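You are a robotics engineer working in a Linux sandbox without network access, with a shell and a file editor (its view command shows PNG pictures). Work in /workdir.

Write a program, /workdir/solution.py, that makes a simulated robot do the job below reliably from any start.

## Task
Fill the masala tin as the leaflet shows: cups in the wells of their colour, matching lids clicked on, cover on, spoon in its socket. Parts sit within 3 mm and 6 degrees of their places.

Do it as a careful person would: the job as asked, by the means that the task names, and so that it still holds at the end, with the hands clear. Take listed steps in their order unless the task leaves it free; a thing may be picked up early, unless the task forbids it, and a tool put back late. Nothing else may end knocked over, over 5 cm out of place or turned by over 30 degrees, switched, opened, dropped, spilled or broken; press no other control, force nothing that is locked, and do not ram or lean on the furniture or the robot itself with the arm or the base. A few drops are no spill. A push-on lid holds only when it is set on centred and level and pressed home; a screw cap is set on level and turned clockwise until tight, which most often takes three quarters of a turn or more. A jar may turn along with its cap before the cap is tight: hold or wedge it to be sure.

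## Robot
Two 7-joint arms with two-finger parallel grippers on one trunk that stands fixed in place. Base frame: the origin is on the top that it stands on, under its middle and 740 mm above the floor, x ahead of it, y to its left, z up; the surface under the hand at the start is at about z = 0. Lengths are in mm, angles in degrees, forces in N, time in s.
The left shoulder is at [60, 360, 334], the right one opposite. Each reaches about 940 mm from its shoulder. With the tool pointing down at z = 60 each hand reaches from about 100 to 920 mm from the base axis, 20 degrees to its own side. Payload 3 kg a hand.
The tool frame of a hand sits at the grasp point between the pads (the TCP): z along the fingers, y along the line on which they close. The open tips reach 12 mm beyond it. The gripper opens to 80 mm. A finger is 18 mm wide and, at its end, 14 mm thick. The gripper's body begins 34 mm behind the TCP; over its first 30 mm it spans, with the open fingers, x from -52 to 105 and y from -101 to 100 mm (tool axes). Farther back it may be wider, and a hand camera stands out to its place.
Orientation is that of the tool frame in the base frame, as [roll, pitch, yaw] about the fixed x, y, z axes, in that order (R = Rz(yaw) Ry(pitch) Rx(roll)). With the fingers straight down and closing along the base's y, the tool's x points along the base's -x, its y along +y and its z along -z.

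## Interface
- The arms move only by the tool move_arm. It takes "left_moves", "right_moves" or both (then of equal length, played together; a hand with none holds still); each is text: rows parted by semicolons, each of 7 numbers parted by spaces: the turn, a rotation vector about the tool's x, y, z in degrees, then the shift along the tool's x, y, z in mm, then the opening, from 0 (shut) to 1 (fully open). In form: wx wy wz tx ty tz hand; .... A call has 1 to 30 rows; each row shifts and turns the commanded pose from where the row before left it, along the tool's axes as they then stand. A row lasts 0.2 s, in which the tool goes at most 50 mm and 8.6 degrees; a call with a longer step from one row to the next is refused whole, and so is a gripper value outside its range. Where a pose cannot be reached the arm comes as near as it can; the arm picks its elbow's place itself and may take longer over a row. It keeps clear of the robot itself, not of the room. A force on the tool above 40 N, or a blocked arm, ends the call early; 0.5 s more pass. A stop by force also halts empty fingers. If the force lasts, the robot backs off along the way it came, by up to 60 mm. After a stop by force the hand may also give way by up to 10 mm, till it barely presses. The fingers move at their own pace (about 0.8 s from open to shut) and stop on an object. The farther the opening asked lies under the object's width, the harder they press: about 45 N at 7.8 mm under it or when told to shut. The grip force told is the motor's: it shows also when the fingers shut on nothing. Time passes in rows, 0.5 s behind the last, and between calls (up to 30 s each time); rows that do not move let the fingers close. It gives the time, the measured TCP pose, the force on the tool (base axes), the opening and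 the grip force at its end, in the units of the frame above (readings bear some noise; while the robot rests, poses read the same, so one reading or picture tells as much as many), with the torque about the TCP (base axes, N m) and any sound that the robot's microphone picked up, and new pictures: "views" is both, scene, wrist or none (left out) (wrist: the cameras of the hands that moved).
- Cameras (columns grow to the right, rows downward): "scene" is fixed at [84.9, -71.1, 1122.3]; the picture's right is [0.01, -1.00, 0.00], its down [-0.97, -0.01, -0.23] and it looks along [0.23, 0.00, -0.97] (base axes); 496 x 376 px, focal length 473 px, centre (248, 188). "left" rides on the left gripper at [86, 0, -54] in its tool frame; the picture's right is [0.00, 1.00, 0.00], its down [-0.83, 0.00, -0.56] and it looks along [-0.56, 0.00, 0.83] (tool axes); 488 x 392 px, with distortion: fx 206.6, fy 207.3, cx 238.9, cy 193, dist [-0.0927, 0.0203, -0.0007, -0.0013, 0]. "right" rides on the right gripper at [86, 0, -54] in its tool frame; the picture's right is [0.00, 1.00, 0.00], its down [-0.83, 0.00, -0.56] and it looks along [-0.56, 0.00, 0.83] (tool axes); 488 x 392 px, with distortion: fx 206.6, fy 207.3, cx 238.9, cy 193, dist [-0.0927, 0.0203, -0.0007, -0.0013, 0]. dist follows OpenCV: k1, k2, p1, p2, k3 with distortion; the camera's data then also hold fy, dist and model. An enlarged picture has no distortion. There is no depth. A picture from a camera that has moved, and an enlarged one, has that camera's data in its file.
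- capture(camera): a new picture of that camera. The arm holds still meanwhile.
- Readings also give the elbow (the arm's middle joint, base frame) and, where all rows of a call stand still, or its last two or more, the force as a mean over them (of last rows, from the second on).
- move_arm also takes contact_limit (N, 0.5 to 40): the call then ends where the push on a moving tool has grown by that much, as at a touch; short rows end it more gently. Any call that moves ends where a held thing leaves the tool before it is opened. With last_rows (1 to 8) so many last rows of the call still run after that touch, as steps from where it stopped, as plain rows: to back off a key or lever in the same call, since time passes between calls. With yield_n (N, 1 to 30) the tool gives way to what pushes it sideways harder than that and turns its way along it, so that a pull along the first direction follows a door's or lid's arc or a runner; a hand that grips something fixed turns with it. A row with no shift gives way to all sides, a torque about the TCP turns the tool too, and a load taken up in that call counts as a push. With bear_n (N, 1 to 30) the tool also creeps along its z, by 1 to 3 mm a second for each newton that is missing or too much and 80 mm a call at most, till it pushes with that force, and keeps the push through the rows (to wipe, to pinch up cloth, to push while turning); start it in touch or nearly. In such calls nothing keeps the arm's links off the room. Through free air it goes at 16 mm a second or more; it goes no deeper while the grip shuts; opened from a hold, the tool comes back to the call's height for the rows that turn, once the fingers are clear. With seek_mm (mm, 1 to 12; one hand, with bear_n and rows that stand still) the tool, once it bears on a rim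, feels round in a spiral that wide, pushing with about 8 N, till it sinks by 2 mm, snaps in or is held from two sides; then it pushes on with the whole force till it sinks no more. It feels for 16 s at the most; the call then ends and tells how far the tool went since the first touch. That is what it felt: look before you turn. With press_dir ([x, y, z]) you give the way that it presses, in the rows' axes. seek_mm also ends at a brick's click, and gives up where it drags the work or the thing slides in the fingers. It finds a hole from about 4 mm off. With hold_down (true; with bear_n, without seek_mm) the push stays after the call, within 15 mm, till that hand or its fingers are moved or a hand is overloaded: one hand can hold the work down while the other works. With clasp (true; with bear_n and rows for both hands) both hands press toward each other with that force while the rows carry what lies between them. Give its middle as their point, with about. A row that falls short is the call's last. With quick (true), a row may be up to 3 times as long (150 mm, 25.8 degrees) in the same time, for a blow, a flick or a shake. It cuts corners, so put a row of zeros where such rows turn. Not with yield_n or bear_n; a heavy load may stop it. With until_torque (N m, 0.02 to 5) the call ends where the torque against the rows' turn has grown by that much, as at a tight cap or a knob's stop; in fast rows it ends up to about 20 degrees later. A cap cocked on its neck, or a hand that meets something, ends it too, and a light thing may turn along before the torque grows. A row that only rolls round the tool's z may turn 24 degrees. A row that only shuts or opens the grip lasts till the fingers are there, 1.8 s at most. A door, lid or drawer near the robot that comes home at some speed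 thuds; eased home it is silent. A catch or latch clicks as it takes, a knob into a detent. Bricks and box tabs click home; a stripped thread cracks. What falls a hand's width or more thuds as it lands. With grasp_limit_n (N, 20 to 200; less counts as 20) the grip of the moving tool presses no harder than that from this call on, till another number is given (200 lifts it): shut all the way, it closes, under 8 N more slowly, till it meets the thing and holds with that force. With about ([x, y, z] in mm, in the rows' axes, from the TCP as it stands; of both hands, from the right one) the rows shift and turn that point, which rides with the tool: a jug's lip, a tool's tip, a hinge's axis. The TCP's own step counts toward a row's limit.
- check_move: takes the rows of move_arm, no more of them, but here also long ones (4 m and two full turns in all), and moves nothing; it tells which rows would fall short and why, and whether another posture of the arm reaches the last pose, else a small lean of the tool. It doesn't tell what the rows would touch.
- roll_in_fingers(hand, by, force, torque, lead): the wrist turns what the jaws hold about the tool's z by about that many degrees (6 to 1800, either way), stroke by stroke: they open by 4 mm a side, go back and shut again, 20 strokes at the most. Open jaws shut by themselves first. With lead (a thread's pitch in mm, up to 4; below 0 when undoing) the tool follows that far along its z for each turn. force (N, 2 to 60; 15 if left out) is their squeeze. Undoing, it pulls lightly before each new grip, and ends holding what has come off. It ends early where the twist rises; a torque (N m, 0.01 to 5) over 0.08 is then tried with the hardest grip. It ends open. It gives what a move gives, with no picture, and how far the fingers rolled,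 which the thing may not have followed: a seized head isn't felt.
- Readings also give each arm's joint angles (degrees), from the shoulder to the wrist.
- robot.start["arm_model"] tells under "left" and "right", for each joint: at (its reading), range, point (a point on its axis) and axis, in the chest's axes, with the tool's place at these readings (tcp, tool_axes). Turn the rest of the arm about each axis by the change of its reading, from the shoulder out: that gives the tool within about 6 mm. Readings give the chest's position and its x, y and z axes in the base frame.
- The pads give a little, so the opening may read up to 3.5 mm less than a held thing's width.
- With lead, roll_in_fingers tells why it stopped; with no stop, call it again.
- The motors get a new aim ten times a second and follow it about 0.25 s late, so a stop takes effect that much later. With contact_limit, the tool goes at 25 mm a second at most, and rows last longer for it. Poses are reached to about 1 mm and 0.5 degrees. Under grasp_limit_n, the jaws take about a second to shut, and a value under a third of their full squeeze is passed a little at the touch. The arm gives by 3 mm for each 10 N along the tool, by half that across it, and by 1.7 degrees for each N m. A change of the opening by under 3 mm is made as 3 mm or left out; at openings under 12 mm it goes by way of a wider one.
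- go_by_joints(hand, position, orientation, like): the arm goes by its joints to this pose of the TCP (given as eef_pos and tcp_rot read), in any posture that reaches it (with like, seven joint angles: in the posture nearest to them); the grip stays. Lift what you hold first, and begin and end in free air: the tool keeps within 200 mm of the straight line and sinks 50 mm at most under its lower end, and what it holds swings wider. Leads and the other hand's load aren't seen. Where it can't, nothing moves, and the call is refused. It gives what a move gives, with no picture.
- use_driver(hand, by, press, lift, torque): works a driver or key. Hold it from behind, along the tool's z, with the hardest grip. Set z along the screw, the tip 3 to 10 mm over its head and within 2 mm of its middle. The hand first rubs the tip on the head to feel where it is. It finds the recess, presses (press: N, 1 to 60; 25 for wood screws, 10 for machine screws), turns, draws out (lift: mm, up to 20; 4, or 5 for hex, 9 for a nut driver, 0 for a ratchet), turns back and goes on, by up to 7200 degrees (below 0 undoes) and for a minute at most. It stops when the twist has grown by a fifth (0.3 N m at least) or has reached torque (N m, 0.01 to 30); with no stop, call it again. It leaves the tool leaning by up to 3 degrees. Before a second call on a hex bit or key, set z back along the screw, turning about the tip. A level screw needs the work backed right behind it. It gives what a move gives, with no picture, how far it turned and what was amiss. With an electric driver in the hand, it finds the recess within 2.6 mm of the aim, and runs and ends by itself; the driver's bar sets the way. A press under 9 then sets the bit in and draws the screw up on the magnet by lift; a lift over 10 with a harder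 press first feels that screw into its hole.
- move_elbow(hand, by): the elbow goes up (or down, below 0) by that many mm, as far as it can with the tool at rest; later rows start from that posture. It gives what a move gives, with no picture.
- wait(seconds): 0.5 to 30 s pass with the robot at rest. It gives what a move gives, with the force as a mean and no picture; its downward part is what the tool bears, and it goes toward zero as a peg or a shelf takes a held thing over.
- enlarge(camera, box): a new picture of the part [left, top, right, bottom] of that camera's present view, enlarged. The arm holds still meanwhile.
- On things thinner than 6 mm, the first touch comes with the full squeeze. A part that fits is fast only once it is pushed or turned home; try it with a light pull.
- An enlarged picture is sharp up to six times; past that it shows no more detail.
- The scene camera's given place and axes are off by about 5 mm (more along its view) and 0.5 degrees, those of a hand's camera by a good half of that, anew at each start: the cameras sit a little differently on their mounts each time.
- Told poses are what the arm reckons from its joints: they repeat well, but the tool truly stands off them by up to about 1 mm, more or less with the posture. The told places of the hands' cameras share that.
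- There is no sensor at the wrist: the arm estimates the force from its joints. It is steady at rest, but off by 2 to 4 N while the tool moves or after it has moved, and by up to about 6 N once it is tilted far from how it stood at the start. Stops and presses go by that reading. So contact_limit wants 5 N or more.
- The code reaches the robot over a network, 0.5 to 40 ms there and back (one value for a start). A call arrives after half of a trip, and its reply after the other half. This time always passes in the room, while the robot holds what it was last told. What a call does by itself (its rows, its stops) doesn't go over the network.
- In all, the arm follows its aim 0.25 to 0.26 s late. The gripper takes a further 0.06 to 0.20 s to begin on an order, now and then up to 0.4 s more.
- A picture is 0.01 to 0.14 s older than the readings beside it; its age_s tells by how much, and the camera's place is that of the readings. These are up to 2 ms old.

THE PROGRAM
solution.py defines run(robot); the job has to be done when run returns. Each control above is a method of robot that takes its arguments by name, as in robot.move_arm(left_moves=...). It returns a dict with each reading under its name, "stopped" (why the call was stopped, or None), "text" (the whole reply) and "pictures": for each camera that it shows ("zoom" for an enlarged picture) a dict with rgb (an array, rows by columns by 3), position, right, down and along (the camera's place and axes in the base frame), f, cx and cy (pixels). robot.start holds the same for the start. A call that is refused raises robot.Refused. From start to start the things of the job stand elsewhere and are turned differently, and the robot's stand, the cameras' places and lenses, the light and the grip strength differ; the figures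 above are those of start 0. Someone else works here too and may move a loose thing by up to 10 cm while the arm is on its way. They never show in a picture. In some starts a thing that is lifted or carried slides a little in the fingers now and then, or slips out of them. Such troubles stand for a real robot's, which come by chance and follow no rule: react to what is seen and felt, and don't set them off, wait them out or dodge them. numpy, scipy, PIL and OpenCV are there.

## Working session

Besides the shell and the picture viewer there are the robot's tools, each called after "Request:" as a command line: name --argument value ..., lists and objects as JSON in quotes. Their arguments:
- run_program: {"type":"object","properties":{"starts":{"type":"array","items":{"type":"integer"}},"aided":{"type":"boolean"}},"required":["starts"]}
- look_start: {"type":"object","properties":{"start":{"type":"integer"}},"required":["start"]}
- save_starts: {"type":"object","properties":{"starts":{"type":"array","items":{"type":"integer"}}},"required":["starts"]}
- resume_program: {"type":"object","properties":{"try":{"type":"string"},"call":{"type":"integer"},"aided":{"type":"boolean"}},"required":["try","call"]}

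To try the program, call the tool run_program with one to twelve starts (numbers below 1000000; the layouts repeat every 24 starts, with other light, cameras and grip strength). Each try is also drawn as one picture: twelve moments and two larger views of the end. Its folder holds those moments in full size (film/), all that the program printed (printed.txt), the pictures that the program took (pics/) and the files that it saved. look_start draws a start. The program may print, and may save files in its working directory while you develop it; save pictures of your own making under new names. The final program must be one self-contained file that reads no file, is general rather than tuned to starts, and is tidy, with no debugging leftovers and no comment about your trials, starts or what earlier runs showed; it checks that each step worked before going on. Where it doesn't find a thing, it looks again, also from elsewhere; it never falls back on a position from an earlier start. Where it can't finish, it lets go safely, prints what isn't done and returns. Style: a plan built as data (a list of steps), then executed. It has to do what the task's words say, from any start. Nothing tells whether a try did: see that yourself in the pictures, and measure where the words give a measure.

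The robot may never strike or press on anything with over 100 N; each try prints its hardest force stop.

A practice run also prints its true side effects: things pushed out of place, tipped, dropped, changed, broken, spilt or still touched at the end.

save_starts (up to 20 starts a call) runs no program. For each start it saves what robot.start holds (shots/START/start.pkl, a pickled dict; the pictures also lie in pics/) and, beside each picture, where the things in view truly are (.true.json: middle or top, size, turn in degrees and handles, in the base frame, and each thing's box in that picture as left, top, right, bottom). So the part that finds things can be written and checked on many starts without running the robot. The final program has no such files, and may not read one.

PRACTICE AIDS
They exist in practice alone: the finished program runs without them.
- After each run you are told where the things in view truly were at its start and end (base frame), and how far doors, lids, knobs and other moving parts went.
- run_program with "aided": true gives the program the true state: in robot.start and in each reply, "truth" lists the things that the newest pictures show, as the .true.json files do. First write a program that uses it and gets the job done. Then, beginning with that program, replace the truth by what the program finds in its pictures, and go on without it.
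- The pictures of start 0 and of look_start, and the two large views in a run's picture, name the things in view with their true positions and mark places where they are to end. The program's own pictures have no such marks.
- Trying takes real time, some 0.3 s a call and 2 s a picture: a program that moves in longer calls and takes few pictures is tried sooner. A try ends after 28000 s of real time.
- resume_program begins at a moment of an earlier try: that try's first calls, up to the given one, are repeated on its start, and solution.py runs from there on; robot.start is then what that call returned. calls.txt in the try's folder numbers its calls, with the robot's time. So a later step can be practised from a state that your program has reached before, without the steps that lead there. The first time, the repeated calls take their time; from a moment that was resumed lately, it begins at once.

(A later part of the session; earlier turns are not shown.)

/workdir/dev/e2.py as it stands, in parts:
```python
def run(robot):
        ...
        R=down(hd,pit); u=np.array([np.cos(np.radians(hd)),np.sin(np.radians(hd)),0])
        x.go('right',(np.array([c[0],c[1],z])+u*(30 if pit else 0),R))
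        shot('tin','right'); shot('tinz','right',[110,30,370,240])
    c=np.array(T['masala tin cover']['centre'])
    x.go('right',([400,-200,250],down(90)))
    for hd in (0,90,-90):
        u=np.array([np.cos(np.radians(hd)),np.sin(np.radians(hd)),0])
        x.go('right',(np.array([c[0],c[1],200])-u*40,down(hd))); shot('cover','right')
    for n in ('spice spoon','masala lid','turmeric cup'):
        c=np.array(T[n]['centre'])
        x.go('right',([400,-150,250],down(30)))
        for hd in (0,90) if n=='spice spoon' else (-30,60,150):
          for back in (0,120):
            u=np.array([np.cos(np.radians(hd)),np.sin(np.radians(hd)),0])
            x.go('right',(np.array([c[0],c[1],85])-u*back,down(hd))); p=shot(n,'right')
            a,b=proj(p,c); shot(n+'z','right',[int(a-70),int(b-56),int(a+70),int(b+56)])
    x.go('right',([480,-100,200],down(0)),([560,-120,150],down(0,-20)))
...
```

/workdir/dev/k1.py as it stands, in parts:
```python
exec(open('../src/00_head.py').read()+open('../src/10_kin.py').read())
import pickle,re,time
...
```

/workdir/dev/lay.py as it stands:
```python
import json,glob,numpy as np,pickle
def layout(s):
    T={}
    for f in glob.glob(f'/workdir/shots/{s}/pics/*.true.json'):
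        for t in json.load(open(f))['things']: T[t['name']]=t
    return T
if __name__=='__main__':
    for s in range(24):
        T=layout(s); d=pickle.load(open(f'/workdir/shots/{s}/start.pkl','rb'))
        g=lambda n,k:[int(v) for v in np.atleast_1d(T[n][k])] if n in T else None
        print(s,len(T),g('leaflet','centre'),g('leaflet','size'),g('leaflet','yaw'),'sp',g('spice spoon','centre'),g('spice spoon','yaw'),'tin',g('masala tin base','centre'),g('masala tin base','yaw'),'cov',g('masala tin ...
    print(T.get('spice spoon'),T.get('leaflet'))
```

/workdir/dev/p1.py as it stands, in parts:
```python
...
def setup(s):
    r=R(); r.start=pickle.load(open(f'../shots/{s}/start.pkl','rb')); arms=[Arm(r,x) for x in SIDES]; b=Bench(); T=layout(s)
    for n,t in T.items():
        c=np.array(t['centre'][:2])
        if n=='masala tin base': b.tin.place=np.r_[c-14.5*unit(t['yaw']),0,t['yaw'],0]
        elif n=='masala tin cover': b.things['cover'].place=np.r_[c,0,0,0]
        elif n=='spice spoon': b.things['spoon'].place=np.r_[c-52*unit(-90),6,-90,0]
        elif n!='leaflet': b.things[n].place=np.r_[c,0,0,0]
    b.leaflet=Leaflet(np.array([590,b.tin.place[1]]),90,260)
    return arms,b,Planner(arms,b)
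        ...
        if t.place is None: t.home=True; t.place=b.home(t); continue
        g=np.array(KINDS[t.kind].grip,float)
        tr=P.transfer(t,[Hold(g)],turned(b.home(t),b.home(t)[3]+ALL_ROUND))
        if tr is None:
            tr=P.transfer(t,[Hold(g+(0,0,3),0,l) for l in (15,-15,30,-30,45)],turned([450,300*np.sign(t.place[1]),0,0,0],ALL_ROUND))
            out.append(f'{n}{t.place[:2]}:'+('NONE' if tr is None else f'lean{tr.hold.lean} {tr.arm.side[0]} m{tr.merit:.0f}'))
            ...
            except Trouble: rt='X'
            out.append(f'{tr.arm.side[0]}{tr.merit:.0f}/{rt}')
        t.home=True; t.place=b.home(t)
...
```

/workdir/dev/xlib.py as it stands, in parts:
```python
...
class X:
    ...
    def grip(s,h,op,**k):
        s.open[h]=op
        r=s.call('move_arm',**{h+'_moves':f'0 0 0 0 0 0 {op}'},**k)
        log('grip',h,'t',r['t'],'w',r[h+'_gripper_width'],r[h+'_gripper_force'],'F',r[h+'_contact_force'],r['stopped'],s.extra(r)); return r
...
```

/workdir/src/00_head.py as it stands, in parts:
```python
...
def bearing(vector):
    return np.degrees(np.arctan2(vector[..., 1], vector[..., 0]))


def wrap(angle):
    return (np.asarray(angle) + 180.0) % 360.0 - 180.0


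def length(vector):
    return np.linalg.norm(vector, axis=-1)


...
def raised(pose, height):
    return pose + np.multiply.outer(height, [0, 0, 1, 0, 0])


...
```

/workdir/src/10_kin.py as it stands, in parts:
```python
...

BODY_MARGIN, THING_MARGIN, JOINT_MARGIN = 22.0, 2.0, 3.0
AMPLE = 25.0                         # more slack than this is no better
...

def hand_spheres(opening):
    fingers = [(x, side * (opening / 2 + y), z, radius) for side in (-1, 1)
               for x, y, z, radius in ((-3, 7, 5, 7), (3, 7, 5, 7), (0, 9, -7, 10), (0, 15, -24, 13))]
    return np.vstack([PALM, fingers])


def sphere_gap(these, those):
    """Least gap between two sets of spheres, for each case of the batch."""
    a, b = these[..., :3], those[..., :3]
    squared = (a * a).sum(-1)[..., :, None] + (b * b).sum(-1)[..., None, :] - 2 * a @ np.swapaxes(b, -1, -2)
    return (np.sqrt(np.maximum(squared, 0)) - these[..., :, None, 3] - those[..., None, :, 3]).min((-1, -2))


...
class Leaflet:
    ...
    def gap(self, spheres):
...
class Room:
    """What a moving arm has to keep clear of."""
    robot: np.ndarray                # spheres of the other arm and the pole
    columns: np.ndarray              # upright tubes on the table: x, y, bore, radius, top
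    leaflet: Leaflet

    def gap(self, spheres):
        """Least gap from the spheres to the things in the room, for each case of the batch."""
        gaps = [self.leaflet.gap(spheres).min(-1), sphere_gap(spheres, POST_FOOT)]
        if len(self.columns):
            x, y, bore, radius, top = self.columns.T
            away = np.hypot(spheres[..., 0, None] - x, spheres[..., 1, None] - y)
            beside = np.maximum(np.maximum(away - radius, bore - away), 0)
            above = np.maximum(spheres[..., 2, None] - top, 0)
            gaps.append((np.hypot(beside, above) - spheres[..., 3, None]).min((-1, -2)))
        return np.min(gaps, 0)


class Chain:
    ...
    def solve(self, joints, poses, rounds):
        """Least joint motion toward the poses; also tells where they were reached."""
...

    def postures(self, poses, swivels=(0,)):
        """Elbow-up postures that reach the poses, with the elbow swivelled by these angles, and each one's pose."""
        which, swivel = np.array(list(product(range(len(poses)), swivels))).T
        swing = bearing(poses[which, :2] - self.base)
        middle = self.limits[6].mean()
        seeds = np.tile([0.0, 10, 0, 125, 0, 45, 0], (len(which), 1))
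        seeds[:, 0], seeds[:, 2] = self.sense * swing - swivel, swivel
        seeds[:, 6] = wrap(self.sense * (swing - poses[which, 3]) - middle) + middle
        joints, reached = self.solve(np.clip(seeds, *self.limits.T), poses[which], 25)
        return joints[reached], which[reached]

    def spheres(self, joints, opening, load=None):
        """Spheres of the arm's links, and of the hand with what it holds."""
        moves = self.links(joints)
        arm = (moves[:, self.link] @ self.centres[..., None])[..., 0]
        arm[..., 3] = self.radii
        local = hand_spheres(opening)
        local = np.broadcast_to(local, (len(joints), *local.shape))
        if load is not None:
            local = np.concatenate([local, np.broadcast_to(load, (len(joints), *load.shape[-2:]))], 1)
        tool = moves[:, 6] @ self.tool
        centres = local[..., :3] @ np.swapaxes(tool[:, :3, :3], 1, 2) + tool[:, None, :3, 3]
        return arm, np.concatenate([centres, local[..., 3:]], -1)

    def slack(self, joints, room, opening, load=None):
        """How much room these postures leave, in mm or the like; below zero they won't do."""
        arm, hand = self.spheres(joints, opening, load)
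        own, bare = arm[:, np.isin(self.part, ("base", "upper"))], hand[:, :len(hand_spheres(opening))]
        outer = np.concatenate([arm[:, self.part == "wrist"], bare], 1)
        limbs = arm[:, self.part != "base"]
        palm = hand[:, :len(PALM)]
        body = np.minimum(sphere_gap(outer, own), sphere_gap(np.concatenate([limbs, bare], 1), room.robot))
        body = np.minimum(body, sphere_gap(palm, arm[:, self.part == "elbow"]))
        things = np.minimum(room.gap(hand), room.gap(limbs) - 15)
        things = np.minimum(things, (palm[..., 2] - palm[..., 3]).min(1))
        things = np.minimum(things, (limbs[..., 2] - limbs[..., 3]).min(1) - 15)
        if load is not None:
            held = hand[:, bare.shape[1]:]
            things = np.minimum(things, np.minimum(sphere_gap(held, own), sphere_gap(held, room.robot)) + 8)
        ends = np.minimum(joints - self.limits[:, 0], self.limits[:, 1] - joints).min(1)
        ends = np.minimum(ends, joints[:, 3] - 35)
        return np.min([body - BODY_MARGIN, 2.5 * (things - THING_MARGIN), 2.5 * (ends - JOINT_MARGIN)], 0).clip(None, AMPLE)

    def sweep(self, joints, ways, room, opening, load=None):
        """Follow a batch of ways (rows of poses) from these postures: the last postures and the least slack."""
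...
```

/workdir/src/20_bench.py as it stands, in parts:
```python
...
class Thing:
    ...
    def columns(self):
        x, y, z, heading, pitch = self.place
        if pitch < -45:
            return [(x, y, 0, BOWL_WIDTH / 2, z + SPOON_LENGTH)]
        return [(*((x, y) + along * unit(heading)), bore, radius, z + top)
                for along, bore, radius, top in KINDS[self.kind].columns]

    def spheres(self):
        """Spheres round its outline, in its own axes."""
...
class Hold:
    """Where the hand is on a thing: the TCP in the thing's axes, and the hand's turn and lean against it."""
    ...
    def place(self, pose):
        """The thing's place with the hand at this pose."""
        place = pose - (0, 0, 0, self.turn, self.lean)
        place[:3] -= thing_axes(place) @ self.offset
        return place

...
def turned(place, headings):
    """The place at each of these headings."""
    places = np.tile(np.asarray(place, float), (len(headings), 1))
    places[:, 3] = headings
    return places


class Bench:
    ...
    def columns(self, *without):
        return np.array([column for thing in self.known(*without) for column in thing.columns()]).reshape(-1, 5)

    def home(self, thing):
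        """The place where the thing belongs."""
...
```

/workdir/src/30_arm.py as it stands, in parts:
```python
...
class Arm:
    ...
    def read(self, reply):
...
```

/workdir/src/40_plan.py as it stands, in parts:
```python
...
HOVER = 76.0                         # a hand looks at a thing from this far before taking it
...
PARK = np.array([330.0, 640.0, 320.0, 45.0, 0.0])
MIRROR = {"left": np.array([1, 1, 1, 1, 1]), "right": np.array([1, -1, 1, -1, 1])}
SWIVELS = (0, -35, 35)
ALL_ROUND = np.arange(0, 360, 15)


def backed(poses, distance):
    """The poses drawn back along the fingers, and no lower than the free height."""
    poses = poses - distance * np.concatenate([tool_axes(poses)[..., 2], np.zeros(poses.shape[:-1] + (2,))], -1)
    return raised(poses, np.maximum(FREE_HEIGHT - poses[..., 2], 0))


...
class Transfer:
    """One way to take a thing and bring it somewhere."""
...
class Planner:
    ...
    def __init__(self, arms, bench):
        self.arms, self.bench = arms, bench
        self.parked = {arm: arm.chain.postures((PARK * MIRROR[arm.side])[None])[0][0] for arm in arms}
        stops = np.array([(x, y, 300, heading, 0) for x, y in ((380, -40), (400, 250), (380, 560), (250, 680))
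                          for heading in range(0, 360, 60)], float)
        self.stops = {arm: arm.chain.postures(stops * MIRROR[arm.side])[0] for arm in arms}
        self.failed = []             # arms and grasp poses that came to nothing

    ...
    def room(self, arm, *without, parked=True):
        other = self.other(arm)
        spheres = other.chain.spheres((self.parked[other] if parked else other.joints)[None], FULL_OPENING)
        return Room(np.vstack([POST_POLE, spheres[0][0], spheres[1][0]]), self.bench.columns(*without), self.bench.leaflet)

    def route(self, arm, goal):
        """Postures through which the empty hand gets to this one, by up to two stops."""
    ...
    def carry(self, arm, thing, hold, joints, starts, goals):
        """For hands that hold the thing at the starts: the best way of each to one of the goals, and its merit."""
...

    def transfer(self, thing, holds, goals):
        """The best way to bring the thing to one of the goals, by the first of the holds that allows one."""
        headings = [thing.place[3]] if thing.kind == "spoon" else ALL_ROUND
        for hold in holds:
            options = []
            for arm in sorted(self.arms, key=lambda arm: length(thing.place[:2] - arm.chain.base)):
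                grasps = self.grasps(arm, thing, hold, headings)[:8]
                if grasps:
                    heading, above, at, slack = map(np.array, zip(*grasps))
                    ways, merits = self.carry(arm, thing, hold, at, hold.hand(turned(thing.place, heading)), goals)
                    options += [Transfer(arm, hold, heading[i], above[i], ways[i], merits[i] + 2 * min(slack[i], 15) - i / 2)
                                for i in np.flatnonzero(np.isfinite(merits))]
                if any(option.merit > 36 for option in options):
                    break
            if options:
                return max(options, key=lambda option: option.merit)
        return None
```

```bash
cd /workdir/dev; cat > p2.py <<'E'
from p1 import *
arms,b,P=setup(5)
for n in ('masala','fennel','chilli','turmeric','coriander'):
    t=b.things[n+' cup']; t.home=True; t.place=b.home(t)
t=b.things['cumin cup']; a=arms[0]; h=Hold(np.array([0,0,32.]))
goals=turned(b.home(t),b.home(t)[3]+ALL_ROUND); ends=h.hand(goals); print(ends[0])
for a in arms:
  q,w=a.chain.postures(ends,SWIVELS); room=P.room(a,t); sl=a.chain.slack(q,room,58)
  arm,hand=a.chain.spheres(q,58); c=a.chain
  own=arm[:,np.isin(c.part,('base','upper'))]; outer=np.concatenate([arm[:,c.part=='wrist'],hand],1)
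  print(np.c_[ends[w,3],q,sl,sphere_gap(outer,own),room.gap(hand),sphere_gap(np.concatenate([arm[:,c.part!='base'],hand],1),room.robot),sphere_gap(hand[:,:len(PALM)],arm[:,c.part=='elbow'])][::3])
E
python3 p2.py
```

```text
[310. 171.  36. 120.   0.]
[[ 120.   37.   11.    0.  169.    0.   -0. -203.    6.   98.    6.  245.  258.]
 [ 135.   37.   11.    0.  169.    0.   -0. -188.    6.   98.   10.  250.  263.]
 [ 150.   37.   11.    0.  169.    0.   -0. -173.    4.   98.    4.  261.  262.]
 [ 165.   37.   11.    0.  169.    0.   -0. -158.   -8.   98.   -1.  271.  258.]
 [ 180.   37.   11.    0.  169.    0.   -0. -143.  -17.   98.   -5.  271.  254.]
 [ 195.   37.   11.    0.  169.    0.   -0. -128.  -20.   98.   -6.  271.  250.]
 [ 210.   37.   11.    0.  169.    0.   -0. -113.  -20.   98.   -6.  271.  248.]
 [ 225.   37.   11.    0.  169.    0.   -0.  -98.  -20.   98.   -6.  271.  246.]
 [ 240.   37.   11.    0.  169.    0.   -0.  -83.  -17.   98.   -5.  271.  246.]
 [ 255.   37.   11.    0.  169.    0.   -0.  -68.   -8.   98.   -1.  271.  248.]
 [ 270.   37.   11.    0.  169.    0.   -0.  -53.  -14.   98.   -3.  257.  250.]
 [ 285.   37.   11.    0.  169.   -0.   -0.  -38.   -7.   98.   -1.  247.  254.]
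 [ 300.   37.   11.    0.  169.   -0.   -0.  -23.    6.   98.    6.  245.  258.]
 [ 315.   37.   11.    0.  169.   -0.   -0.   -8.    6.   98.   10.  250.  262.]
 [ 330.   37.   11.    0.  169.   -0.   -0.    7.    4.   98.    4.  261.  264.]
 [ 345.   37.   11.    0.  169.   -0.   -0.   22.   -8.   98.   -1.  269.  259.]
 [ 360.   37.   11.    0.  169.   -0.   -0.   37.  -17.   98.   -5.  253.  254.]
 [ 375.   37.   11.    0.  169.   -0.   -0.   52.  -20.   98.   -6.  243.  250.]
 [ 390.   37.   11.    0.  169.   -0.   -0.   67.  -20.   98.   -6.  240.  248.]
 [ 405.   37.   11.    0.  169.   -0.   -0.   82.  -20.   98.   -6.  245.  246.]
 [ 420.   37.   11.    0.  169.   -0.   -0.   97.  -17.   98.   -5.  257.  246.]
 [ 435.   37.   11.    0.  169.   -0.   -0.  112.   -8.   98.   -1.  271.  248.]
 [ 450.   40.   12.    0.  169.   11.   -0.  119.  -14.  100.   -4.  257.  249.]
 [ 465.   34.   12.   -0.  168.  -12.   -0. -209.   -8.  100.   -1.  247.  257.]]
[[ 120.   65.   35.    0.  118.    0.   27.  -55.   11.  222.    6.  125.  251.]
 [ 135.   65.   35.    0.  118.    0.   27.  -70.   20.  222.   10.  125.  245.]
 [ 150.   65.   35.    0.  118.    0.   27.  -85.    4.  222.    4.  125.  242.]
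 [ 165.   65.   35.    0.  118.    0.   27. -100.   -8.  222.   -1.  125.  243.]
 [ 180.   65.   35.    0.  118.    0.   27. -115.  -17.  222.   -5.  125.  247.]
 [ 195.   65.   35.    0.  118.    0.   27. -130.  -20.  222.   -6.  125.  253.]
 [ 210.   65.   35.    0.  118.    0.   27. -145.  -20.  222.   -6.  125.  262.]
 [ 225.   65.   35.    0.  118.    0.   27. -160.  -20.  222.   -6.  125.  272.]
 [ 240.   65.   35.    0.  118.    0.   27. -175.  -17.  222.   -5.  125.  283.]
 [ 255.   65.   35.    0.  118.    0.   27. -190.   -8.  222.   -1.  125.  278.]
 [ 270.   65.   35.    0.  118.    0.   27. -205.  -14.  222.   -3.  125.  269.]
 [ 285.   51.   36.   13.  117.  -16.   29. -209.   -8.  214.   -1.  144.  266.]
 [ 300.   72.   35.   -7.  117.    8.   28.  119.   -8.  227.    6.  115.  250.]
 [ 315.   65.   35.    0.  118.    0.   27.  110.   15.  222.   10.  124.  247.]
 [ 330.   65.   35.    0.  118.    0.   27.   95.    4.  222.    4.  124.  245.]
 [ 345.   65.   35.    0.  118.    0.   27.   80.   -8.  222.   -1.  125.  245.]
 [ 360.   65.   35.    0.  118.    0.   27.   65.  -17.  222.   -5.  125.  248.]
 [ 375.   65.   35.    0.  118.    0.   27.   50.  -20.  222.   -6.  125.  255.]
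 [ 390.   65.   35.    0.  118.    0.   27.   35.  -20.  222.   -6.  125.  263.]
 [ 405.   65.   35.    0.  118.    0.   27.   20.  -20.  222.   -6.  125.  272.]
 [ 420.   65.   35.    0.  118.    0.   27.    5.  -17.  222.   -5.  125.  282.]
 [ 435.   65.   35.    0.  118.    0.   27.  -10.   -8.  222.   -1.  125.  279.]
 [ 450.   65.   35.    0.  118.    0.   27.  -25.  -14.  222.   -4.  125.  268.]
 [ 465.   65.   35.    0.  118.    0.   27.  -40.   -7.  222.   -1.  125.  259.]]
```

```bash
cd /workdir/dev; cat > p3.py <<'E'
from p1 import *
arms,b,P=setup(5)
for t in b.things.values(): t.place=None
rng=np.random.default_rng(0); a=arms[0]; c=a.chain; room=P.room(a)
for xy in ((310,171),(308,375),(241,424),(233,539),(195,352),(205,501),(177,277),(122,248),(43,234),(115,187)):
  for lean in (0,):
    N=1500; poses=np.tile([*xy,24,0,lean],(N,1)).astype(float); poses[:,3]=rng.uniform(0,360,N)
    q=rng.uniform(*c.limits.T,(N,7)); q,ok=c.solve(q,poses,60); q,poses=q[ok],poses[ok]
    s=c.slack(q,room,36); k=s>0; q,poses,s=q[k],poses[k],s[k]
    if len(q): q2,s2=c.sweep(q,np.stack([poses,raised(poses,80)],1),room,36); s=np.minimum(s,s2)
    print(xy,'r',int(length(np.array(xy)-c.base)),ok.sum(),(s>0).sum())
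    for i in np.argsort(-s)[:5]: print('    ',int(s[i]),int(poses[i,3]),q[i])
E
python3 p3.py
```

```text
(310, 171) r 313 748 197
     18 117 [ -68.   80.   70.  160. -106.   73. -150.]
     18 71 [ -68.   80.   70.  160. -106.   74. -196.]
     18 76 [ -69.   82.   70.  160. -107.   75. -192.]
     18 163 [ -68.   81.   70.  160. -106.   74. -104.]
     18 130 [ -69.   83.   70.  160. -107.   76. -137.]
(308, 375) r 248 746 30
     17 232 [   1.   20.  -18.  155. -132.   -8.  -11.]
     17 337 [  -8.   20.   18.  155.  131.   -8. -145.]
     17 157 [ -8.  20.  18. 156. 130.  -8.  36.]
     16 124 [   1.   20.  -18.  156. -130.   -8. -122.]
     16 87 [   1.   20.  -19.  156. -128.   -8. -161.]
(241, 424) r 191 269 2
     1 188 [ -39.   16.    1.  164. -137.    0.  -73.]
     1 253 [ -40.   16.    2.  165. -136.    1.   -9.]
     0 165 [  1.  16.  -2. 165. 136.   1.  30.]
     -3 317 [   1.   16.   -2.  165.  136.    1. -179.]Traceback (most recent call last):
  File "/workdir/dev/p3.py", line 12, in <module>
    for i in np.argsort(-s)[:5]: print('    ',int(s[i]),int(poses[i,3]),q[i])
                                              ~~~^^^^^^
OverflowError: cannot convert float infinity to integer
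```

```bash
cd /workdir/dev; cat > p3.py <<'E'
from p1 import *
rng=np.random.default_rng(0)
cases=[(1,'cumin lid'),(3,'fennel lid'),(5,'masala lid'),(5,'fennel lid'),(6,'masala lid'),(6,'fennel lid'),(7,'fennel lid'),(9,'masala lid'),(9,'fennel lid'),(10,'chilli lid'),(12,'fennel lid'),(14,'turmeric lid'),(17,'cumin lid'),(19,'fennel lid'),(20,'turmeric cup'),(23,'masala lid'),(23,'fennel lid'),(23,'cumin lid')]
order=[x+' cup' for x in SPICES]+[x+' lid' for x in SPICES]
for s,n in cases[int(sys.argv[1])::2]:
  arms,b,P=setup(s)
  for m in order[:order.index(n)]: t=b.things[m]; t.home=True; t.place=b.home(t)
  t=b.things[n]; K=KINDS[t.kind]; print(s,n,t.place[:2])
  for a in arms:
   c=a.chain; room=P.room(a,t)
   for lean in (0,15,-15,30,-30,45,60):
    N=500; poses=np.tile([*t.place[:2],K.grip[2]+(2 if lean else 0),0,lean],(N,1)).astype(float); poses[:,3]=rng.uniform(0,360,N)
    q=rng.uniform(*c.limits.T,(N,7)); q,ok=c.solve(q,poses,45); q,poses=q[ok],poses[ok]
    if not len(q): continue
    sl=c.slack(q,room,K.opening); k=sl>0; q,poses,sl=q[k],poses[k],sl[k]
    if not len(q): continue
    s2=c.sweep(q,np.stack([poses,backed(poses,76)],1),room,K.opening)[1]; s3=c.sweep(q,np.stack([poses,raised(poses,76)],1),room,K.width)[1]
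    m=np.minimum(sl,np.minimum(s2,s3)); i=m.argmax()
    if m[i]>-10: print('   ',a.side[0],lean,(m>0).sum(),np.array([sl[i],s2[i],s3[i]]),int(poses[i,3]),q[i])
E
export OMP_NUM_THREADS=1; (python3 p3.py 0 > /tmp/a.txt &  python3 p3.py 1 > /tmp/b.txt; wait); cat /tmp/a.txt /tmp/b.txt
```

```text
1 cumin lid [ 237. -292.]
    l 0 25 [11.  2.  2.] 339 [ 21.  90.  77.  89. -90.  77.  91.]
    l 15 6 [21. 25. 25.] 62 [  22.   71.   57.   98.  -69.   41. -191.]
    l -15 6 [ 8. 23. 23.] 253 [ 46.  50.  27. 104. -31.  21. -16.]
    l 30 8 [12. 17. 25.] 59 [ 57.  47.  20. 106.  42.  14.  88.]
    r 0 0 [15. -2. -5.] 65 [  -1.   16.    3.  165. -136.    1.   73.]
    r 15 0 [18. -8. -2.] 59 [  67.   31.  -46.  155. -137.  -20.  101.]
    r 30 1 [ 7. 11.  1.] 1 [100.  33. -64. 166.  62.  52. -30.]
5 masala lid [ 115. -187.]
    l 0 0 [ 6. -3. -3.] 214 [112.  36. -24. 123.  33.  27. -84.]
    l 15 13 [19. 25. 20.] 122 [  75.   33.    4.  128.  -55.    9. -106.]
    l -15 20 [25. 25. 25.] 247 [ 80.  32.   7. 131.  35.   5. -61.]
    l 30 25 [25. 25. 25.] 21 [ 55.  36.  25. 125.  41.  23.  58.]
    l -30 15 [17. 25. 25.] 270 [   2.   86.   68.  130. -128.   52.   58.]
    l 45 16 [25. 25. 25.] 26 [ 19.  58.  53. 128.   9.  15.  74.]
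    r -15 0 [22. -0.  2.] 204 [  53.   25.   -1.  155. -151.  -16.   -1.]
    r 30 0 [ 9.  8. -3.] 67 [-24. -31. 117. 167.  57.  47. -36.]
    r -30 0 [ 3.  6. -5.] 219 [ -32.  -31.  115.  168.   67.   52. -205.]
    r 45 31 [25. 25. 25.] 72 [-25.  77.  67. 154. -69.  95.  52.]
6 masala lid [ 200. -284.]
    l -15 24 [18. 25. 22.] 175 [  53.   51.   25.   95.   -8.   44. -108.]
    l 30 15 [11. 20. 13.] 75 [  33.   58.   37.  107.  -75.    7. -161.]
    l -30 28 [17. 25. 25.] 211 [ 22.  69.  54. 102. -39.  32. -62.]
    l 45 20 [25. 25. 25.] 341 [55. 66. 21. 65. 14. 81. 45.]
    r -15 0 [16. -2.  0.] 186 [  33.   25.  -21.  158. -142.  -17.  -32.]
    r -30 0 [ 4.  5. -5.] 240 [-18. -89. 118. 169.  90.  95. 111.]
    r 45 33 [18. 25. 17.] 27 [ 106.  -81. -114.  158.  -72.   99.   54.]
7 fennel lid [ 205. -501.]
    r 0 1 [19. 10. 10.] 171 [-27.  16.   2. 163. 133.  -1.  29.]
    r 15 0 [ 1.  0. -7.] 318 [ 77.  86. -66. 170. 101.  92. -52.]
    r -15 0 [19. -1.  3.] 188 [-24.  26.  -1. 152. 153. -17.  -7.]
    r 30 20 [22. 18. 19.] 305 [-119.  -87.  110.  161.   86.  102.  -47.]
    r -30 12 [7. 7. 8.] 158 [ 73.  87. -67. 162.  83.  92. 113.]
    r 45 54 [25. 25. 25.] 328 [-108.   36.   55.  155.  -45.   64.   27.]
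9 fennel lid [ 229. -421.]
    l 15 2 [17. 24.  9.] 26 [67. 75. 16. 47. -1. 57. 98.]
    l -15 4 [14. 23.  8.] 202 [ 69.  75.  13.  44.   3.  60. -86.]
    l 30 4 [13. 23. 12.] 41 [76. 67. -3. 61. 43. 46. 87.]
    l -30 9 [15. 21. 16.] 218 [ 58.  71.  26.  62.   7.  42. -81.]
    l 45 8 [25. 25. 25.] 34 [ 91.  79. -42.  56.  97.  72.  66.]
    r -15 1 [0. 4. 1.] 222 [  8.  23.   1. 159. 139. -13.   8.]
    r 30 6 [11. 17.  8.] 333 [-94. -77. 111. 165.  84.  92. -48.]
    r -30 0 [ 9. -6. -4.] 194 [ 95.  60. -65. 167.  74.  63. 112.]
    r 45 70 [25. 25. 25.] 338 [  69.  -63. -115.  156.  -62.   82.   48.]
12 fennel lid [ 142. -251.]
    l -30 13 [10. 23. 14.] 203 [  67.   41.   12.  110.   44.   32. -119.]
    l 45 11 [ 4. 12.  4.] 98 [  12.   79.   62.  119. -147.   40.  -96.]
    r 45 0 [ 2.  9. -5.] 12 [-72. -29. 125. 167.  57.  60. -23.]
17 cumin lid [ 161. -251.]
    l -15 21 [ 7. 17.  8.] 259 [ 87.  39.  -4. 117.  35.  12. -49.]
    l 30 3 [ 3. 10.  4.] 96 [  85.   43.  -12.  122.  -38.  -18. -146.]
    l -30 22 [17. 25. 25.] 251 [  10.   82.   64.  114. -106.   34.   23.]
    l 45 18 [16. 24. 16.] 1 [63. 49.  8. 95. 42. 61. 42.]
    r -15 0 [ 6. -1.  3.] 250 [ 44.  24.  23. 161. 138. -16.  38.]
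    r 45 15 [ 8. 21.  7.] 38 [-58. -38. 122. 163.  51.  62. -33.]
20 turmeric cup [ 43. 234.]
    r -30 1 [ 2. 19.  5.] 101 [  18.   80.   66.  121. -119.   42.   52.]
23 fennel lid [ 273. -525.]
    r 0 6 [25. 14. 16.] 356 [ -47.   23.   21.  150.  137.  -11. -162.]
    r 15 44 [25. 23. 24.] 201 [-108.   29.   36.  159. -123.    2. -154.]
    r -15 25 [11. 17. 10.] 102 [  41.   34.  -64.  161.   77.   44. -199.]
    r 30 70 [25. 25. 25.] 329 [ 47.  50. -65. 152.  58.  62. -46.]
    r -30 13 [17. 25. 25.] 121 [ -17.   16.  -21.  157.   25.   40. -184.]
    r 45 28 [25. 25. 22.] 245 [-40.  19. -13. 156.  60.  51.   4.]
3 fennel lid [ 197. -236.]
    l 0 0 [ 0. -9. -9.] 278 [ 65.  40.  12. 111. -16.  30.   6.]
    l 15 14 [22. 25. 25.] 354 [ 99.  45. -26. 104.  46.  49.  38.]
    l -15 42 [25. 25. 25.] 224 [ 56.  40.  19. 117.   4.  18. -69.]
    l 30 30 [25. 25. 25.] 92 [  21.   60.   49.  114. -111.   21. -117.]
    l -30 20 [17. 25. 25.] 209 [  63.   40.   10.  111.   47.   32. -121.]
    l 45 24 [25. 25. 25.] 3 [69. 48. -3. 95. 49. 66. 37.]
    r 0 0 [10. -5. -6.] 359 [ 64.  16.  -3. 165. 139.   1. -77.]
    r -15 0 [17. -3.  2.] 168 [  35.   24.  -19.  160. -125.  -18.  -29.]
    r 30 1 [14. 13.  2.] 37 [-47. -44. 113. 166.  66.  59. -42.]
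    r 45 31 [25. 25. 25.] 31 [ 124.  -69. -115.  155.  -63.   84.   53.]
5 fennel lid [ 195. -352.]
    l -30 18 [ 9.  9. 13.] 204 [-149.  -80. -121.   81.  -41.   47.  -70.]
    l 45 0 [ 1. 11. -1.] 55 [54. 56. 29. 94. 61. 16. 64.]
    r 45 2 [ 2. 10.  2.] 319 [ 92.  86. -66. 164.  87. 117. -37.]
6 fennel lid [ 205. -407.]
    l -15 6 [11. 20. 15.] 195 [-131.  -85. -119.   52.  -52.   66.  -75.]
    l 30 3 [ 1. 13.  1.] 35 [64. 65. 17. 69. 21. 40. 91.]
    l -30 2 [8. 6. 7.] 211 [ 44.  79.  50.  66. -27.  46. -71.]
    l 45 9 [18. 25. 19.] 24 [-86. -80. 132.  55.  99.  81.  61.]
    r 45 39 [16. 25. 16.] 307 [ 68.  77. -67. 161.  80. 106. -39.]
9 masala lid [ 242. -529.]
    r 0 3 [25. 12. 14.] 88 [ -40.   19.  -19.  158. -119.   -7.  -28.]
    r 15 15 [18. 12. 13.] 300 [ 65.  89. -71. 163.  99.  95. -39.]
    r -15 3 [25. 20. 23.] 11 [-111.   28.   37.  159. -141.    2.   52.]
    r 30 62 [25. 25. 25.] 294 [  41.  -57. -114.  156.  -63.   62.   59.]
    r -30 37 [17. 25. 18.] 112 [ -55.   13.    8.  162.   15.   35. -174.]
    r 45 73 [25. 25. 25.] 328 [-108.   44.   57.  147.  -46.   71.   29.]
10 chilli lid [ 122. -248.]
    l -30 22 [ 2. 15.  6.] 210 [ 42.  48.  38. 118.   8.  16. -89.]
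14 turmeric lid [177. 277.]
    l 45 5 [ 7. 18.  7.] 291 [ 131.  -69. -114.  162.  -77.   98.   39.]
    r -15 4 [ 2. 10.  2.] 114 [-148.  -59. -134.  106.  -61.   30.   -2.]
    r -30 3 [14. 25.  8.] 105 [ 57.  46.  27. 115.  40.  -5. -74.]
    r 45 9 [11. 19. 11.] 278 [  26.   66.   47.  101. -145.    7.  -95.]
19 fennel lid [ 165. -225.]
    l 15 6 [10. 17. 11.] 2 [-76. -43. 152. 110.  51.  45.  43.]
    l -15 28 [25. 25. 25.] 197 [  73.   37.    5.  115.   25.   29. -108.]
    l 30 28 [20. 25. 22.] 96 [  83.   40.  -10.  128.  -27.  -21. -158.]
    l -30 31 [17. 25. 25.] 251 [   5.   82.   64.  119. -108.   35.   24.]
    l 45 20 [25. 25. 25.] 28 [ 95.  44. -26. 112.  86.  61.  36.]
    r -15 1 [1. 2. 1.] 288 [ 70.  23.  12. 162. 127. -14.  27.]
    r 30 0 [ 2.  4. -2.] 65 [-21. -58. 113. 167.  74.  68. -56.]
    r -30 0 [ 6.  3. -6.] 270 [ -4. -71. 116. 169.  81.  73. 108.]
    r 45 37 [25. 25. 22.] 57 [-33.  54.  63. 158. -59.  76.  42.]
23 masala lid [ 179. -324.]
23 cumin lid [ 270. -431.]
    l 15 9 [15. 17. 16.] 72 [  46.   89.   64.   50.  -67.   56. -197.]
    l -15 17 [21. 24. 22.] 241 [ 66.  74.  15.  50.  -5.  47. -47.]
    l 30 5 [25. 25. 25.] 55 [ 82.  71. -16.  57.  57.  45.  94.]
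    l -30 14 [12. 14. 14.] 258 [ 39.  84.  55.  65. -63.  31.  -8.]
    l 45 7 [25. 25. 25.] 40 [-90. -85. 129.  49. 106.  73.  72.]
    r 0 7 [25. 19. 19.] 173 [ -28.   17.   -8.  161. -128.   -3.  -81.]
    r 15 4 [14. 13. 10.] 242 [ -86.   26.   28.  165. -114.   -1. -189.]
    r -15 3 [23.  3.  7.] 83 [ -48.   24.    1.  156. -131.  -14.    0.]
    r 30 44 [25. 25. 21.] 329 [ 71.  56. -69. 159.  71.  72. -41.]
    r -30 20 [13. 17. 12.] 112 [  63.   53.  -71.  162.   81.   76. -201.]
    r 45 80 [25. 25. 25.] 359 [-142.  -27.  138.  155.   15.   52.  -23.]
```

```bash
cd /workdir; python3 - <<'E'
s=open('src/10_kin.py').read()
s=s.replace('''BODY_MARGIN, THING_MARGIN, JOINT_MARGIN = 22.0, 2.0, 3.0''','''BODY_MARGIN, THING_MARGIN, JOINT_MARGIN = 22.0, 2.0, 3.0''')
s=s.replace('''    leaflet: Leaflet

''','''    leaflet: Leaflet
    margin: float = BODY_MARGIN      # to keep from the robot itself

''')
s=s.replace('body - BODY_MARGIN','body - room.margin')
a=s.index('    def postures'); b=s.index('    def spheres')
s=s[:a]+'''    def postures(self, poses, styles):
        """Postures in these styles that reach the poses, and which pose each is for."""
        which = np.repeat(np.arange(len(poses)), len(styles))
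        swing, middle = bearing(poses[which, :2] - self.base), self.limits[6].mean()
        seeds = np.tile(np.array(styles, float), (len(poses), 1))
        seeds[:, 0] += self.sense * swing
        seeds[:, 6] = wrap(seeds[:, 6] + self.sense * (swing - poses[which, 3]) - middle) + middle
        joints, reached = self.solve(np.clip(seeds, *self.limits.T), poses[which], 25)
        return joints[reached], which[reached]

'''+s[b:]
s=s.replace('''

def hand_spheres''','''# Styles of posture, as joint angles for a hand straight ahead: elbow up or swivelled, then elbow out or wrist turned in.
PLAIN_STYLES = [(-swivel, 10, swivel, 125, 0, 45, 0) for swivel in (0, -35, 35)]
ODD_STYLES = [np.array(style) * (side, 1, side, 1, side, 1, side) for side in (1, -1)
              for style in ((-60, 75, 65, 160, -80, 100, 60), (-50, 60, 50, 110, -80, 40, 0), (-20, 20, 0, 155, 135, -8, -135))]


def hand_spheres''',1)
open('src/10_kin.py','w').write(s)
s=open('src/40_plan.py').read()
s=s.replace('SWIVELS = (0, -35, 35)\n','').replace('SWIVELS','PLAIN_STYLES')
s=s.replace("postures((PARK * MIRROR[arm.side])[None])","postures((PARK * MIRROR[arm.side])[None], PLAIN_STYLES)").replace("postures(stops * MIRROR[arm.side])","postures(stops * MIRROR[arm.side], PLAIN_STYLES[:1])")
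s=s.replace("self.failed = []  ","self.styles, self.margin = PLAIN_STYLES, BODY_MARGIN\n        self.failed = []  ")
s=s.replace("self.bench.columns(*without), self.bench.leaflet)","self.bench.columns(*without), self.bench.leaflet, self.margin)")
s=s.replace("postures(backed(poses, HOVER), PLAIN_STYLES)","postures(backed(poses, HOVER), self.styles)").replace("chain.postures(ends, PLAIN_STYLES)","chain.postures(ends, self.styles)")
s=s.rstrip()+'''

    def spots(self, thing, serves):
        """A few free places on the table, near the thing, from which serves() finds it well placed."""
        grid = np.array(list(product(range(200, 620, 30), range(-600, 601, 30))), float)
        x, y, _, radius, _ = self.bench.columns(thing).T
        free = (np.hypot(grid[:, :1] - x, grid[:, 1:] - y) - radius).min(1)
        free = np.minimum(free, self.bench.leaflet.gap(np.column_stack([grid, 0 * grid])) - 50)
        handy = np.min([length(grid - arm.chain.base) for arm in self.arms], 0) > 330
        cost = length(grid - thing.place[:2]) - 4 * np.minimum(free, 90)
        found, tried, was = [], [], thing.place
        for spot in grid[[i for i in np.argsort(cost) if handy[i] and free[i] > 58]]:
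            if len(found) < 4 and len(tried) < 12 and all(length(spot - other) > 100 for other in tried):
                tried.append(spot)
                thing.place = np.r_[spot, 0, 0, 0]
                found += [thing.place] if serves() else []
        thing.place = was
        return found


'''
open('src/40_plan.py','w').write(s)
s=open('dev/p1.py').read()
a=s.index("            tr=P.transfer(t,[Hold(g+"); b=s.index("        else:\n            tr.arm")
s=s[:a]+'''            sp=P.spots(t,lambda:P.transfer(t,[Hold(g)],turned(b.home(t),b.home(t)[3]+ALL_ROUND)))
            G=np.vstack([turned(x,ALL_ROUND[::2]) for x in sp])
            for k,(P.styles,P.margin) in enumerate(((PLAIN_STYLES,22),(PLAIN_STYLES+ODD_STYLES,22),(PLAIN_STYLES+ODD_STYLES,12))):
                tr=P.transfer(t,[Hold(g+(np.clip(l/5,-6,6),0,abs(l)/20),0,l) for l in (0,15,-15,30,-30,45,55)],G)
                if tr: break
            rt=''
            if tr:
                tr.arm.opening=KINDS[t.kind].opening
                try: rt=len(P.route(tr.arm,tr.posture))
                except Trouble: rt='X'
            P.styles,P.margin=PLAIN_STYLES,22
            out.append(f'<{t.kind}{t.place[:2]}:'+('NONE>' if tr is None else f'T{k} {tr.hold.lean}{tr.arm.side[0]} m{tr.merit:.0f}/{rt}>'))
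'''+s[b:]
s=s.replace("out.append(f'{tr.arm.side[0]}{tr.merit:.0f}/{rt}')","out.append(f'{tr.merit:.0f}/{rt}' if tr.merit<25 or rt=='X' else '.')").replace("np.array([590,b.tin.place[1]]),90,260","np.array([610,b.tin.place[1]]),90,230")
open('dev/p1.py','w').write(s)
E
cd dev; export OMP_NUM_THREADS=1; (python3 p1.py 0 1 2 3 4 5 6 7 8 9 10 11 > /tmp/a.txt &  python3 p1.py 12 13 14 15 16 17 18 19 20 21 22 23 > /tmp/b.txt; wait); cat /tmp/a.txt /tmp/b.txt
```

```text
0 23s . . . . . . . <lid[ 174. -455.]:T0 45r m30/1> <lid[ 102. -239.]:T0 -30l m26/2> . . . <lid[ 41. 118.]:T0 15r m30/2> .
1 46s 15/2 . <cup[233. 539.]:T0 30l m53/1> <cup[241. 424.]:T0 30r m36/2> . . . . . <lid[104.  37.]:T0 15l m41/2> 21/2 <lid[ 237. -292.]:NONE> <lid[342. 530.]:T0 0l m17/1> .
2 18s . . 8/1 . . . . <lid[ 493. -330.]:T0 0r m55/1> . . . <lid[ 232. -555.]:T0 15r m13/1> <lid[224. 282.]:T0 15r m27/2> <cover[ 427. -556.]:T0 0r m54/1>
3 39s . <cup[298. 350.]:T0 30l m47/1> <cup[293. 424.]:T0 30l m50/1> . . . <cup[198. 453.]:T0 45l m42/1> . <lid[ 197. -236.]:T0 15l m54/2> <lid[168. 255.]:T0 -15r m34/2> . . <lid[350. 496.]:T0 0l m5/1> .
4 9s . . . . . . . . . . <lid[ 127. -228.]:T0 -15l m28/2> . .
5 52s . . . . <cup[509. 344.]:T0 0l m55/1> <cup[463. 560.]:T0 0l m55/1> <lid[ 115. -187.]:T0 15l m55/2> <lid[ 195. -352.]:T0 -30l m44/2> <lid[315. 434.]:T0 15l m21/1> . <lid[92. 11.]:T0 30r m17/2> <lid[290. 541.]:T0 15l m45/1> .
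6 26s . . . . . . . <lid[ 200. -284.]:T0 -15l m50/2> <lid[ 205. -407.]:T0 -15l m29/2> <lid[168. 244.]:T0 -15r m51/2> <lid[344. 387.]:T0 15l m42/1> . . .
7 23s . <cup[228. 314.]:T0 15r m6/2> <cup[123. 210.]:T0 15r m8/2> . . . . . <lid[ 205. -501.]:T0 30r m24/1> <lid[189. 116.]:T0 0r m55/2> . . . .
8 15s . . . . . . . <lid[ 123. -187.]:T0 15l m53/2> 7/2 . . <lid[ 235. -552.]:T0 15r m11/1> . .
9 17s . . . . . . <cup[105. 216.]:T0 -15r m41/2> <lid[ 242. -529.]:T0 30r m48/1> <lid[ 229. -421.]:T0 15l m45/2> . . . . .
10 20s . <cup[135.  81.]:T0 0r m55/2> . . . . . <lid[ 122. -248.]:T0 -30l m26/2> . . . <lid[225. 218.]:T0 0r m54/2> .
11 23s . . . . <cup[443. 449.]:T0 0l m54/1> . . . . . <lid[243. 458.]:T0 30l m30/1> . . .
12 24s <cup[242. 456.]:T0 30l m23/1> . . . . <cup[242. 336.]:T0 -15r m34/2> . . <lid[ 142. -251.]:T0 -30l m45/2> . . . . .
13 22s . . . . . . . . . . . . <lid[270. 374.]:T0 30r m55/2> <cover[ 330. -436.]:T0 15l m55/2>
14 38s <cup[358. 402.]:T0 15l m48/1> <cup[260. 407.]:T0 30r m51/2> . . . . <cup[414. 474.]:T0 0l m49/1> . <lid[ 120. -200.]:T0 15l m32/2> 24/1 <lid[177. 277.]:T0 -15r m12/2> <lid[151. -90.]:T0 0l m55/2> <lid[380. 581.]:T0 0l m47/1> .
15 17s . . . . . . . <lid[ 220. -450.]:T0 30l m5/2> <lid[ 167. -540.]:T0 30r m32/1> <lid[124. 208.]:T0 15r m14/2> . <lid[ 180. -229.]:T0 15l m53/2> . .
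16 20s . . . . . . . <lid[ 226. -374.]:T0 15l m20/2> <lid[ 118. -244.]:T0 -30l m30/2> <lid[ 59. 151.]:T0 15r m44/2> <lid[234. 364.]:T0 30r m38/2> . . .
17 20s . . <cup[223. 506.]:T0 30l m39/1> <cup[226. 277.]:T0 15r m22/2> <cup[308. 388.]:T0 15r m55/2> . . . . . . <lid[ 161. -251.]:T0 -15l m29/2> . .
18 12s . . . . . . <cup[173. 206.]:T0 15r m55/2> <lid[ 247. -471.]:T0 30r m38/1> . . . <lid[ 179. -251.]:T0 15l m13/2> . .
19 34s . <cup[346. 505.]:T0 0l m6/1> <cup[308. 375.]:T0 15r m55/2> . . . <cup[649. 308.]:T0 15l m55/1> . <lid[ 165. -225.]:T0 15l m30/2> <lid[155. 196.]:T0 15r m55/2> . 12/2 . .
20 13s . . . <cup[ 43. 234.]:T0 55l m22/2> . . . . <lid[ 206. -298.]:T0 -15l m51/2> . . . . .
21 20s . . . . . . <cup[ 49. 150.]:T0 15r m41/2> . <lid[ 140. -246.]:T0 -15l m5/2> <lid[143. 238.]:T0 -15r m29/2> <lid[248. 385.]:T0 30r m55/2> . . .
22 15s . . . . . . <cup[ 88. 222.]:T0 -15r m13/2> <lid[ 224. -435.]:T0 30l m34/2> <lid[ 173. -277.]:T0 -15l m6/2> . . . . .
23 16s . . <cup[129. 193.]:T0 15r m50/2> . . . . <lid[ 179. -324.]:T0 -30l m16/2> <lid[ 273. -525.]:T0 15r m26/1> . . <lid[ 270. -431.]:T0 15l m43/2> . .
```

```bash
cd /workdir; python3 - <<'E'
s=open('src/40_plan.py').read()
a=s.index('    def transfer('); 
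s=s[:a]+'''    def transfer(self, thing, holds, goals):
        """The best way to bring the thing to one of the goals, or None; earlier holds are preferred."""
        headings = [thing.place[3]] if thing.kind == "spoon" else ALL_ROUND
        nearest = sorted(self.arms, key=lambda arm: length(thing.place[:2] - arm.chain.base))
        options = []
        for (rank, hold), arm in product(enumerate(holds), nearest):
            grasps = self.grasps(arm, thing, hold, headings)[:8]
            if grasps:
                heading, above, at, slack = map(np.array, zip(*grasps))
                ways, merits = self.carry(arm, thing, hold, at, hold.hand(turned(thing.place, heading)), goals)
                merits += 2 * np.minimum(slack, 15) - np.arange(len(slack)) / 2 - 3 * rank
                options += [Transfer(arm, hold, heading[i], above[i], ways[i], merits[i])
                            for i in np.flatnonzero(np.isfinite(merits))]
            if any(option.merit > 33 - 3 * rank for option in options):
                break
        return max(options, key=lambda option: option.merit, default=None)

    def homeward(self, thing):
        """The best way to bring the thing straight to where it belongs, or None."""
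        home, grip = self.bench.home(thing), np.array(KINDS[thing.kind].grip, float)
        hold = Hold(grip, 0, SPOON_LEAN if thing.kind == "spoon" else 0)
        return self.transfer(thing, [hold], turned(home, home[3] + ALL_ROUND))

    def spots(self, thing, serves):
        """A few free places on the table near the thing, at which serves() accepts it."""
        grid = np.array(list(product(range(200, 620, 30), range(-600, 601, 30))), float)
        x, y, _, radius, _ = self.bench.columns(thing).T
        free = (np.hypot(grid[:, :1] - x, grid[:, 1:] - y) - radius).min(1)
        free = np.minimum(free, self.bench.leaflet.gap(np.column_stack([grid, 0 * grid])) - 40)
        free -= {"cover": COVER_RADIUS, "spoon": SPOON_LENGTH / 2}.get(thing.kind, CUP_RADIUS)
        handy = np.min([length(grid - arm.chain.base) for arm in self.arms], 0) > 330
        cost = length(grid - thing.place[:2]) - 4 * np.minimum(free, 65)
        found, tried, was = [], [], thing.place
        for spot in grid[[i for i in np.argsort(cost) if handy[i] and free[i] > 24]]:
            if len(found) < 4 and len(tried) < 12 and all(length(spot - other) > 80 for other in tried):
                tried.append(spot)
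                found += serves(spot)
        thing.place = was
        return found

    def aside(self, thing):
        """The best way to bring a thing that is awkward to take to a place where it is not, or None."""
        def serves(spot):
            thing.place = np.r_[spot, 0, 0, 0]
            return [turned(thing.place, ALL_ROUND[::2])] if self.homeward(thing) else []

        goals = self.spots(thing, serves)
        grip = np.array(KINDS[thing.kind].grip, float)
        holds = [Hold(grip + (np.clip(lean / 5, -6, 6), 0, abs(lean) / 20), 0, lean) for lean in LEANS]
        for self.styles, self.margin in ((PLAIN_STYLES, BODY_MARGIN), (PLAIN_STYLES + ODD_STYLES, BODY_MARGIN - 10)):
            transfer = goals and self.transfer(thing, holds, np.vstack(goals))
            if transfer:
                return transfer
        return None


'''
s=s.replace('ALL_ROUND = np.arange(0, 360, 15)','ALL_ROUND = np.arange(0, 360, 15)\nLEANS = (0, 15, -15, 30, -30, 45, 55)\nSPOON_LEAN = 45.0                    # taken at this lean, the spoon is upright at the opposite one')
open('src/40_plan.py','w').write(s)
s=open('dev/p1.py').read()
a=s.index("        g=np.array(KINDS"); b=s.index("            rt=''")
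s=s[:a]+'''        tr=P.homeward(t)
        if tr is None:
            tr=P.aside(t); k=P.margin
'''+s[b:]
open('dev/p1.py','w').write(s)
E
cd dev; cat > p2.py <<'E'
from p1 import *
arms,b,P=setup(1)
order=[x+' cup' for x in SPICES]+[x+' lid' for x in SPICES]; n='cumin lid'
for m in order[:order.index(n)]: t=b.things[m]; t.home=True; t.place=b.home(t)
t=b.things[n]
sp=P.spots(t,lambda s:[s]); print(sp)
for a in arms:
  for lean in LEANS:
    h=Hold(np.array([np.clip(lean/5,-6,6),0,24+abs(lean)/20]),0,lean); g=P.grasps(a,t,h,ALL_ROUND)
    if g:
        hd,ab,at,sl=map(np.array,zip(*g)); print(a.side,lean,hd,sl,P.carry(a,t,h,at,h.hand(turned(t.place,hd)),np.vstack([turned(np.r_[x,0,0,0],ALL_ROUND[::2]) for x in sp]))[1])
E
python3 p2.py
```

```text
[array([ 380., -450.]), array([ 470., -390.]), array([ 350., -540.]), array([ 440., -510.])]
left 0 [255 165 345  75] [2. 2. 2. 2.] [-inf -inf -inf -inf]
left 15 [ 60  45   0 345  30] [20.  8.  6.  2.  0.] [-inf -inf -inf -inf -inf]
left -15 [165] [2.] [-inf]
left 30 [60] [2.] [-inf]
right 30 [60] [0.] [-inf]
```

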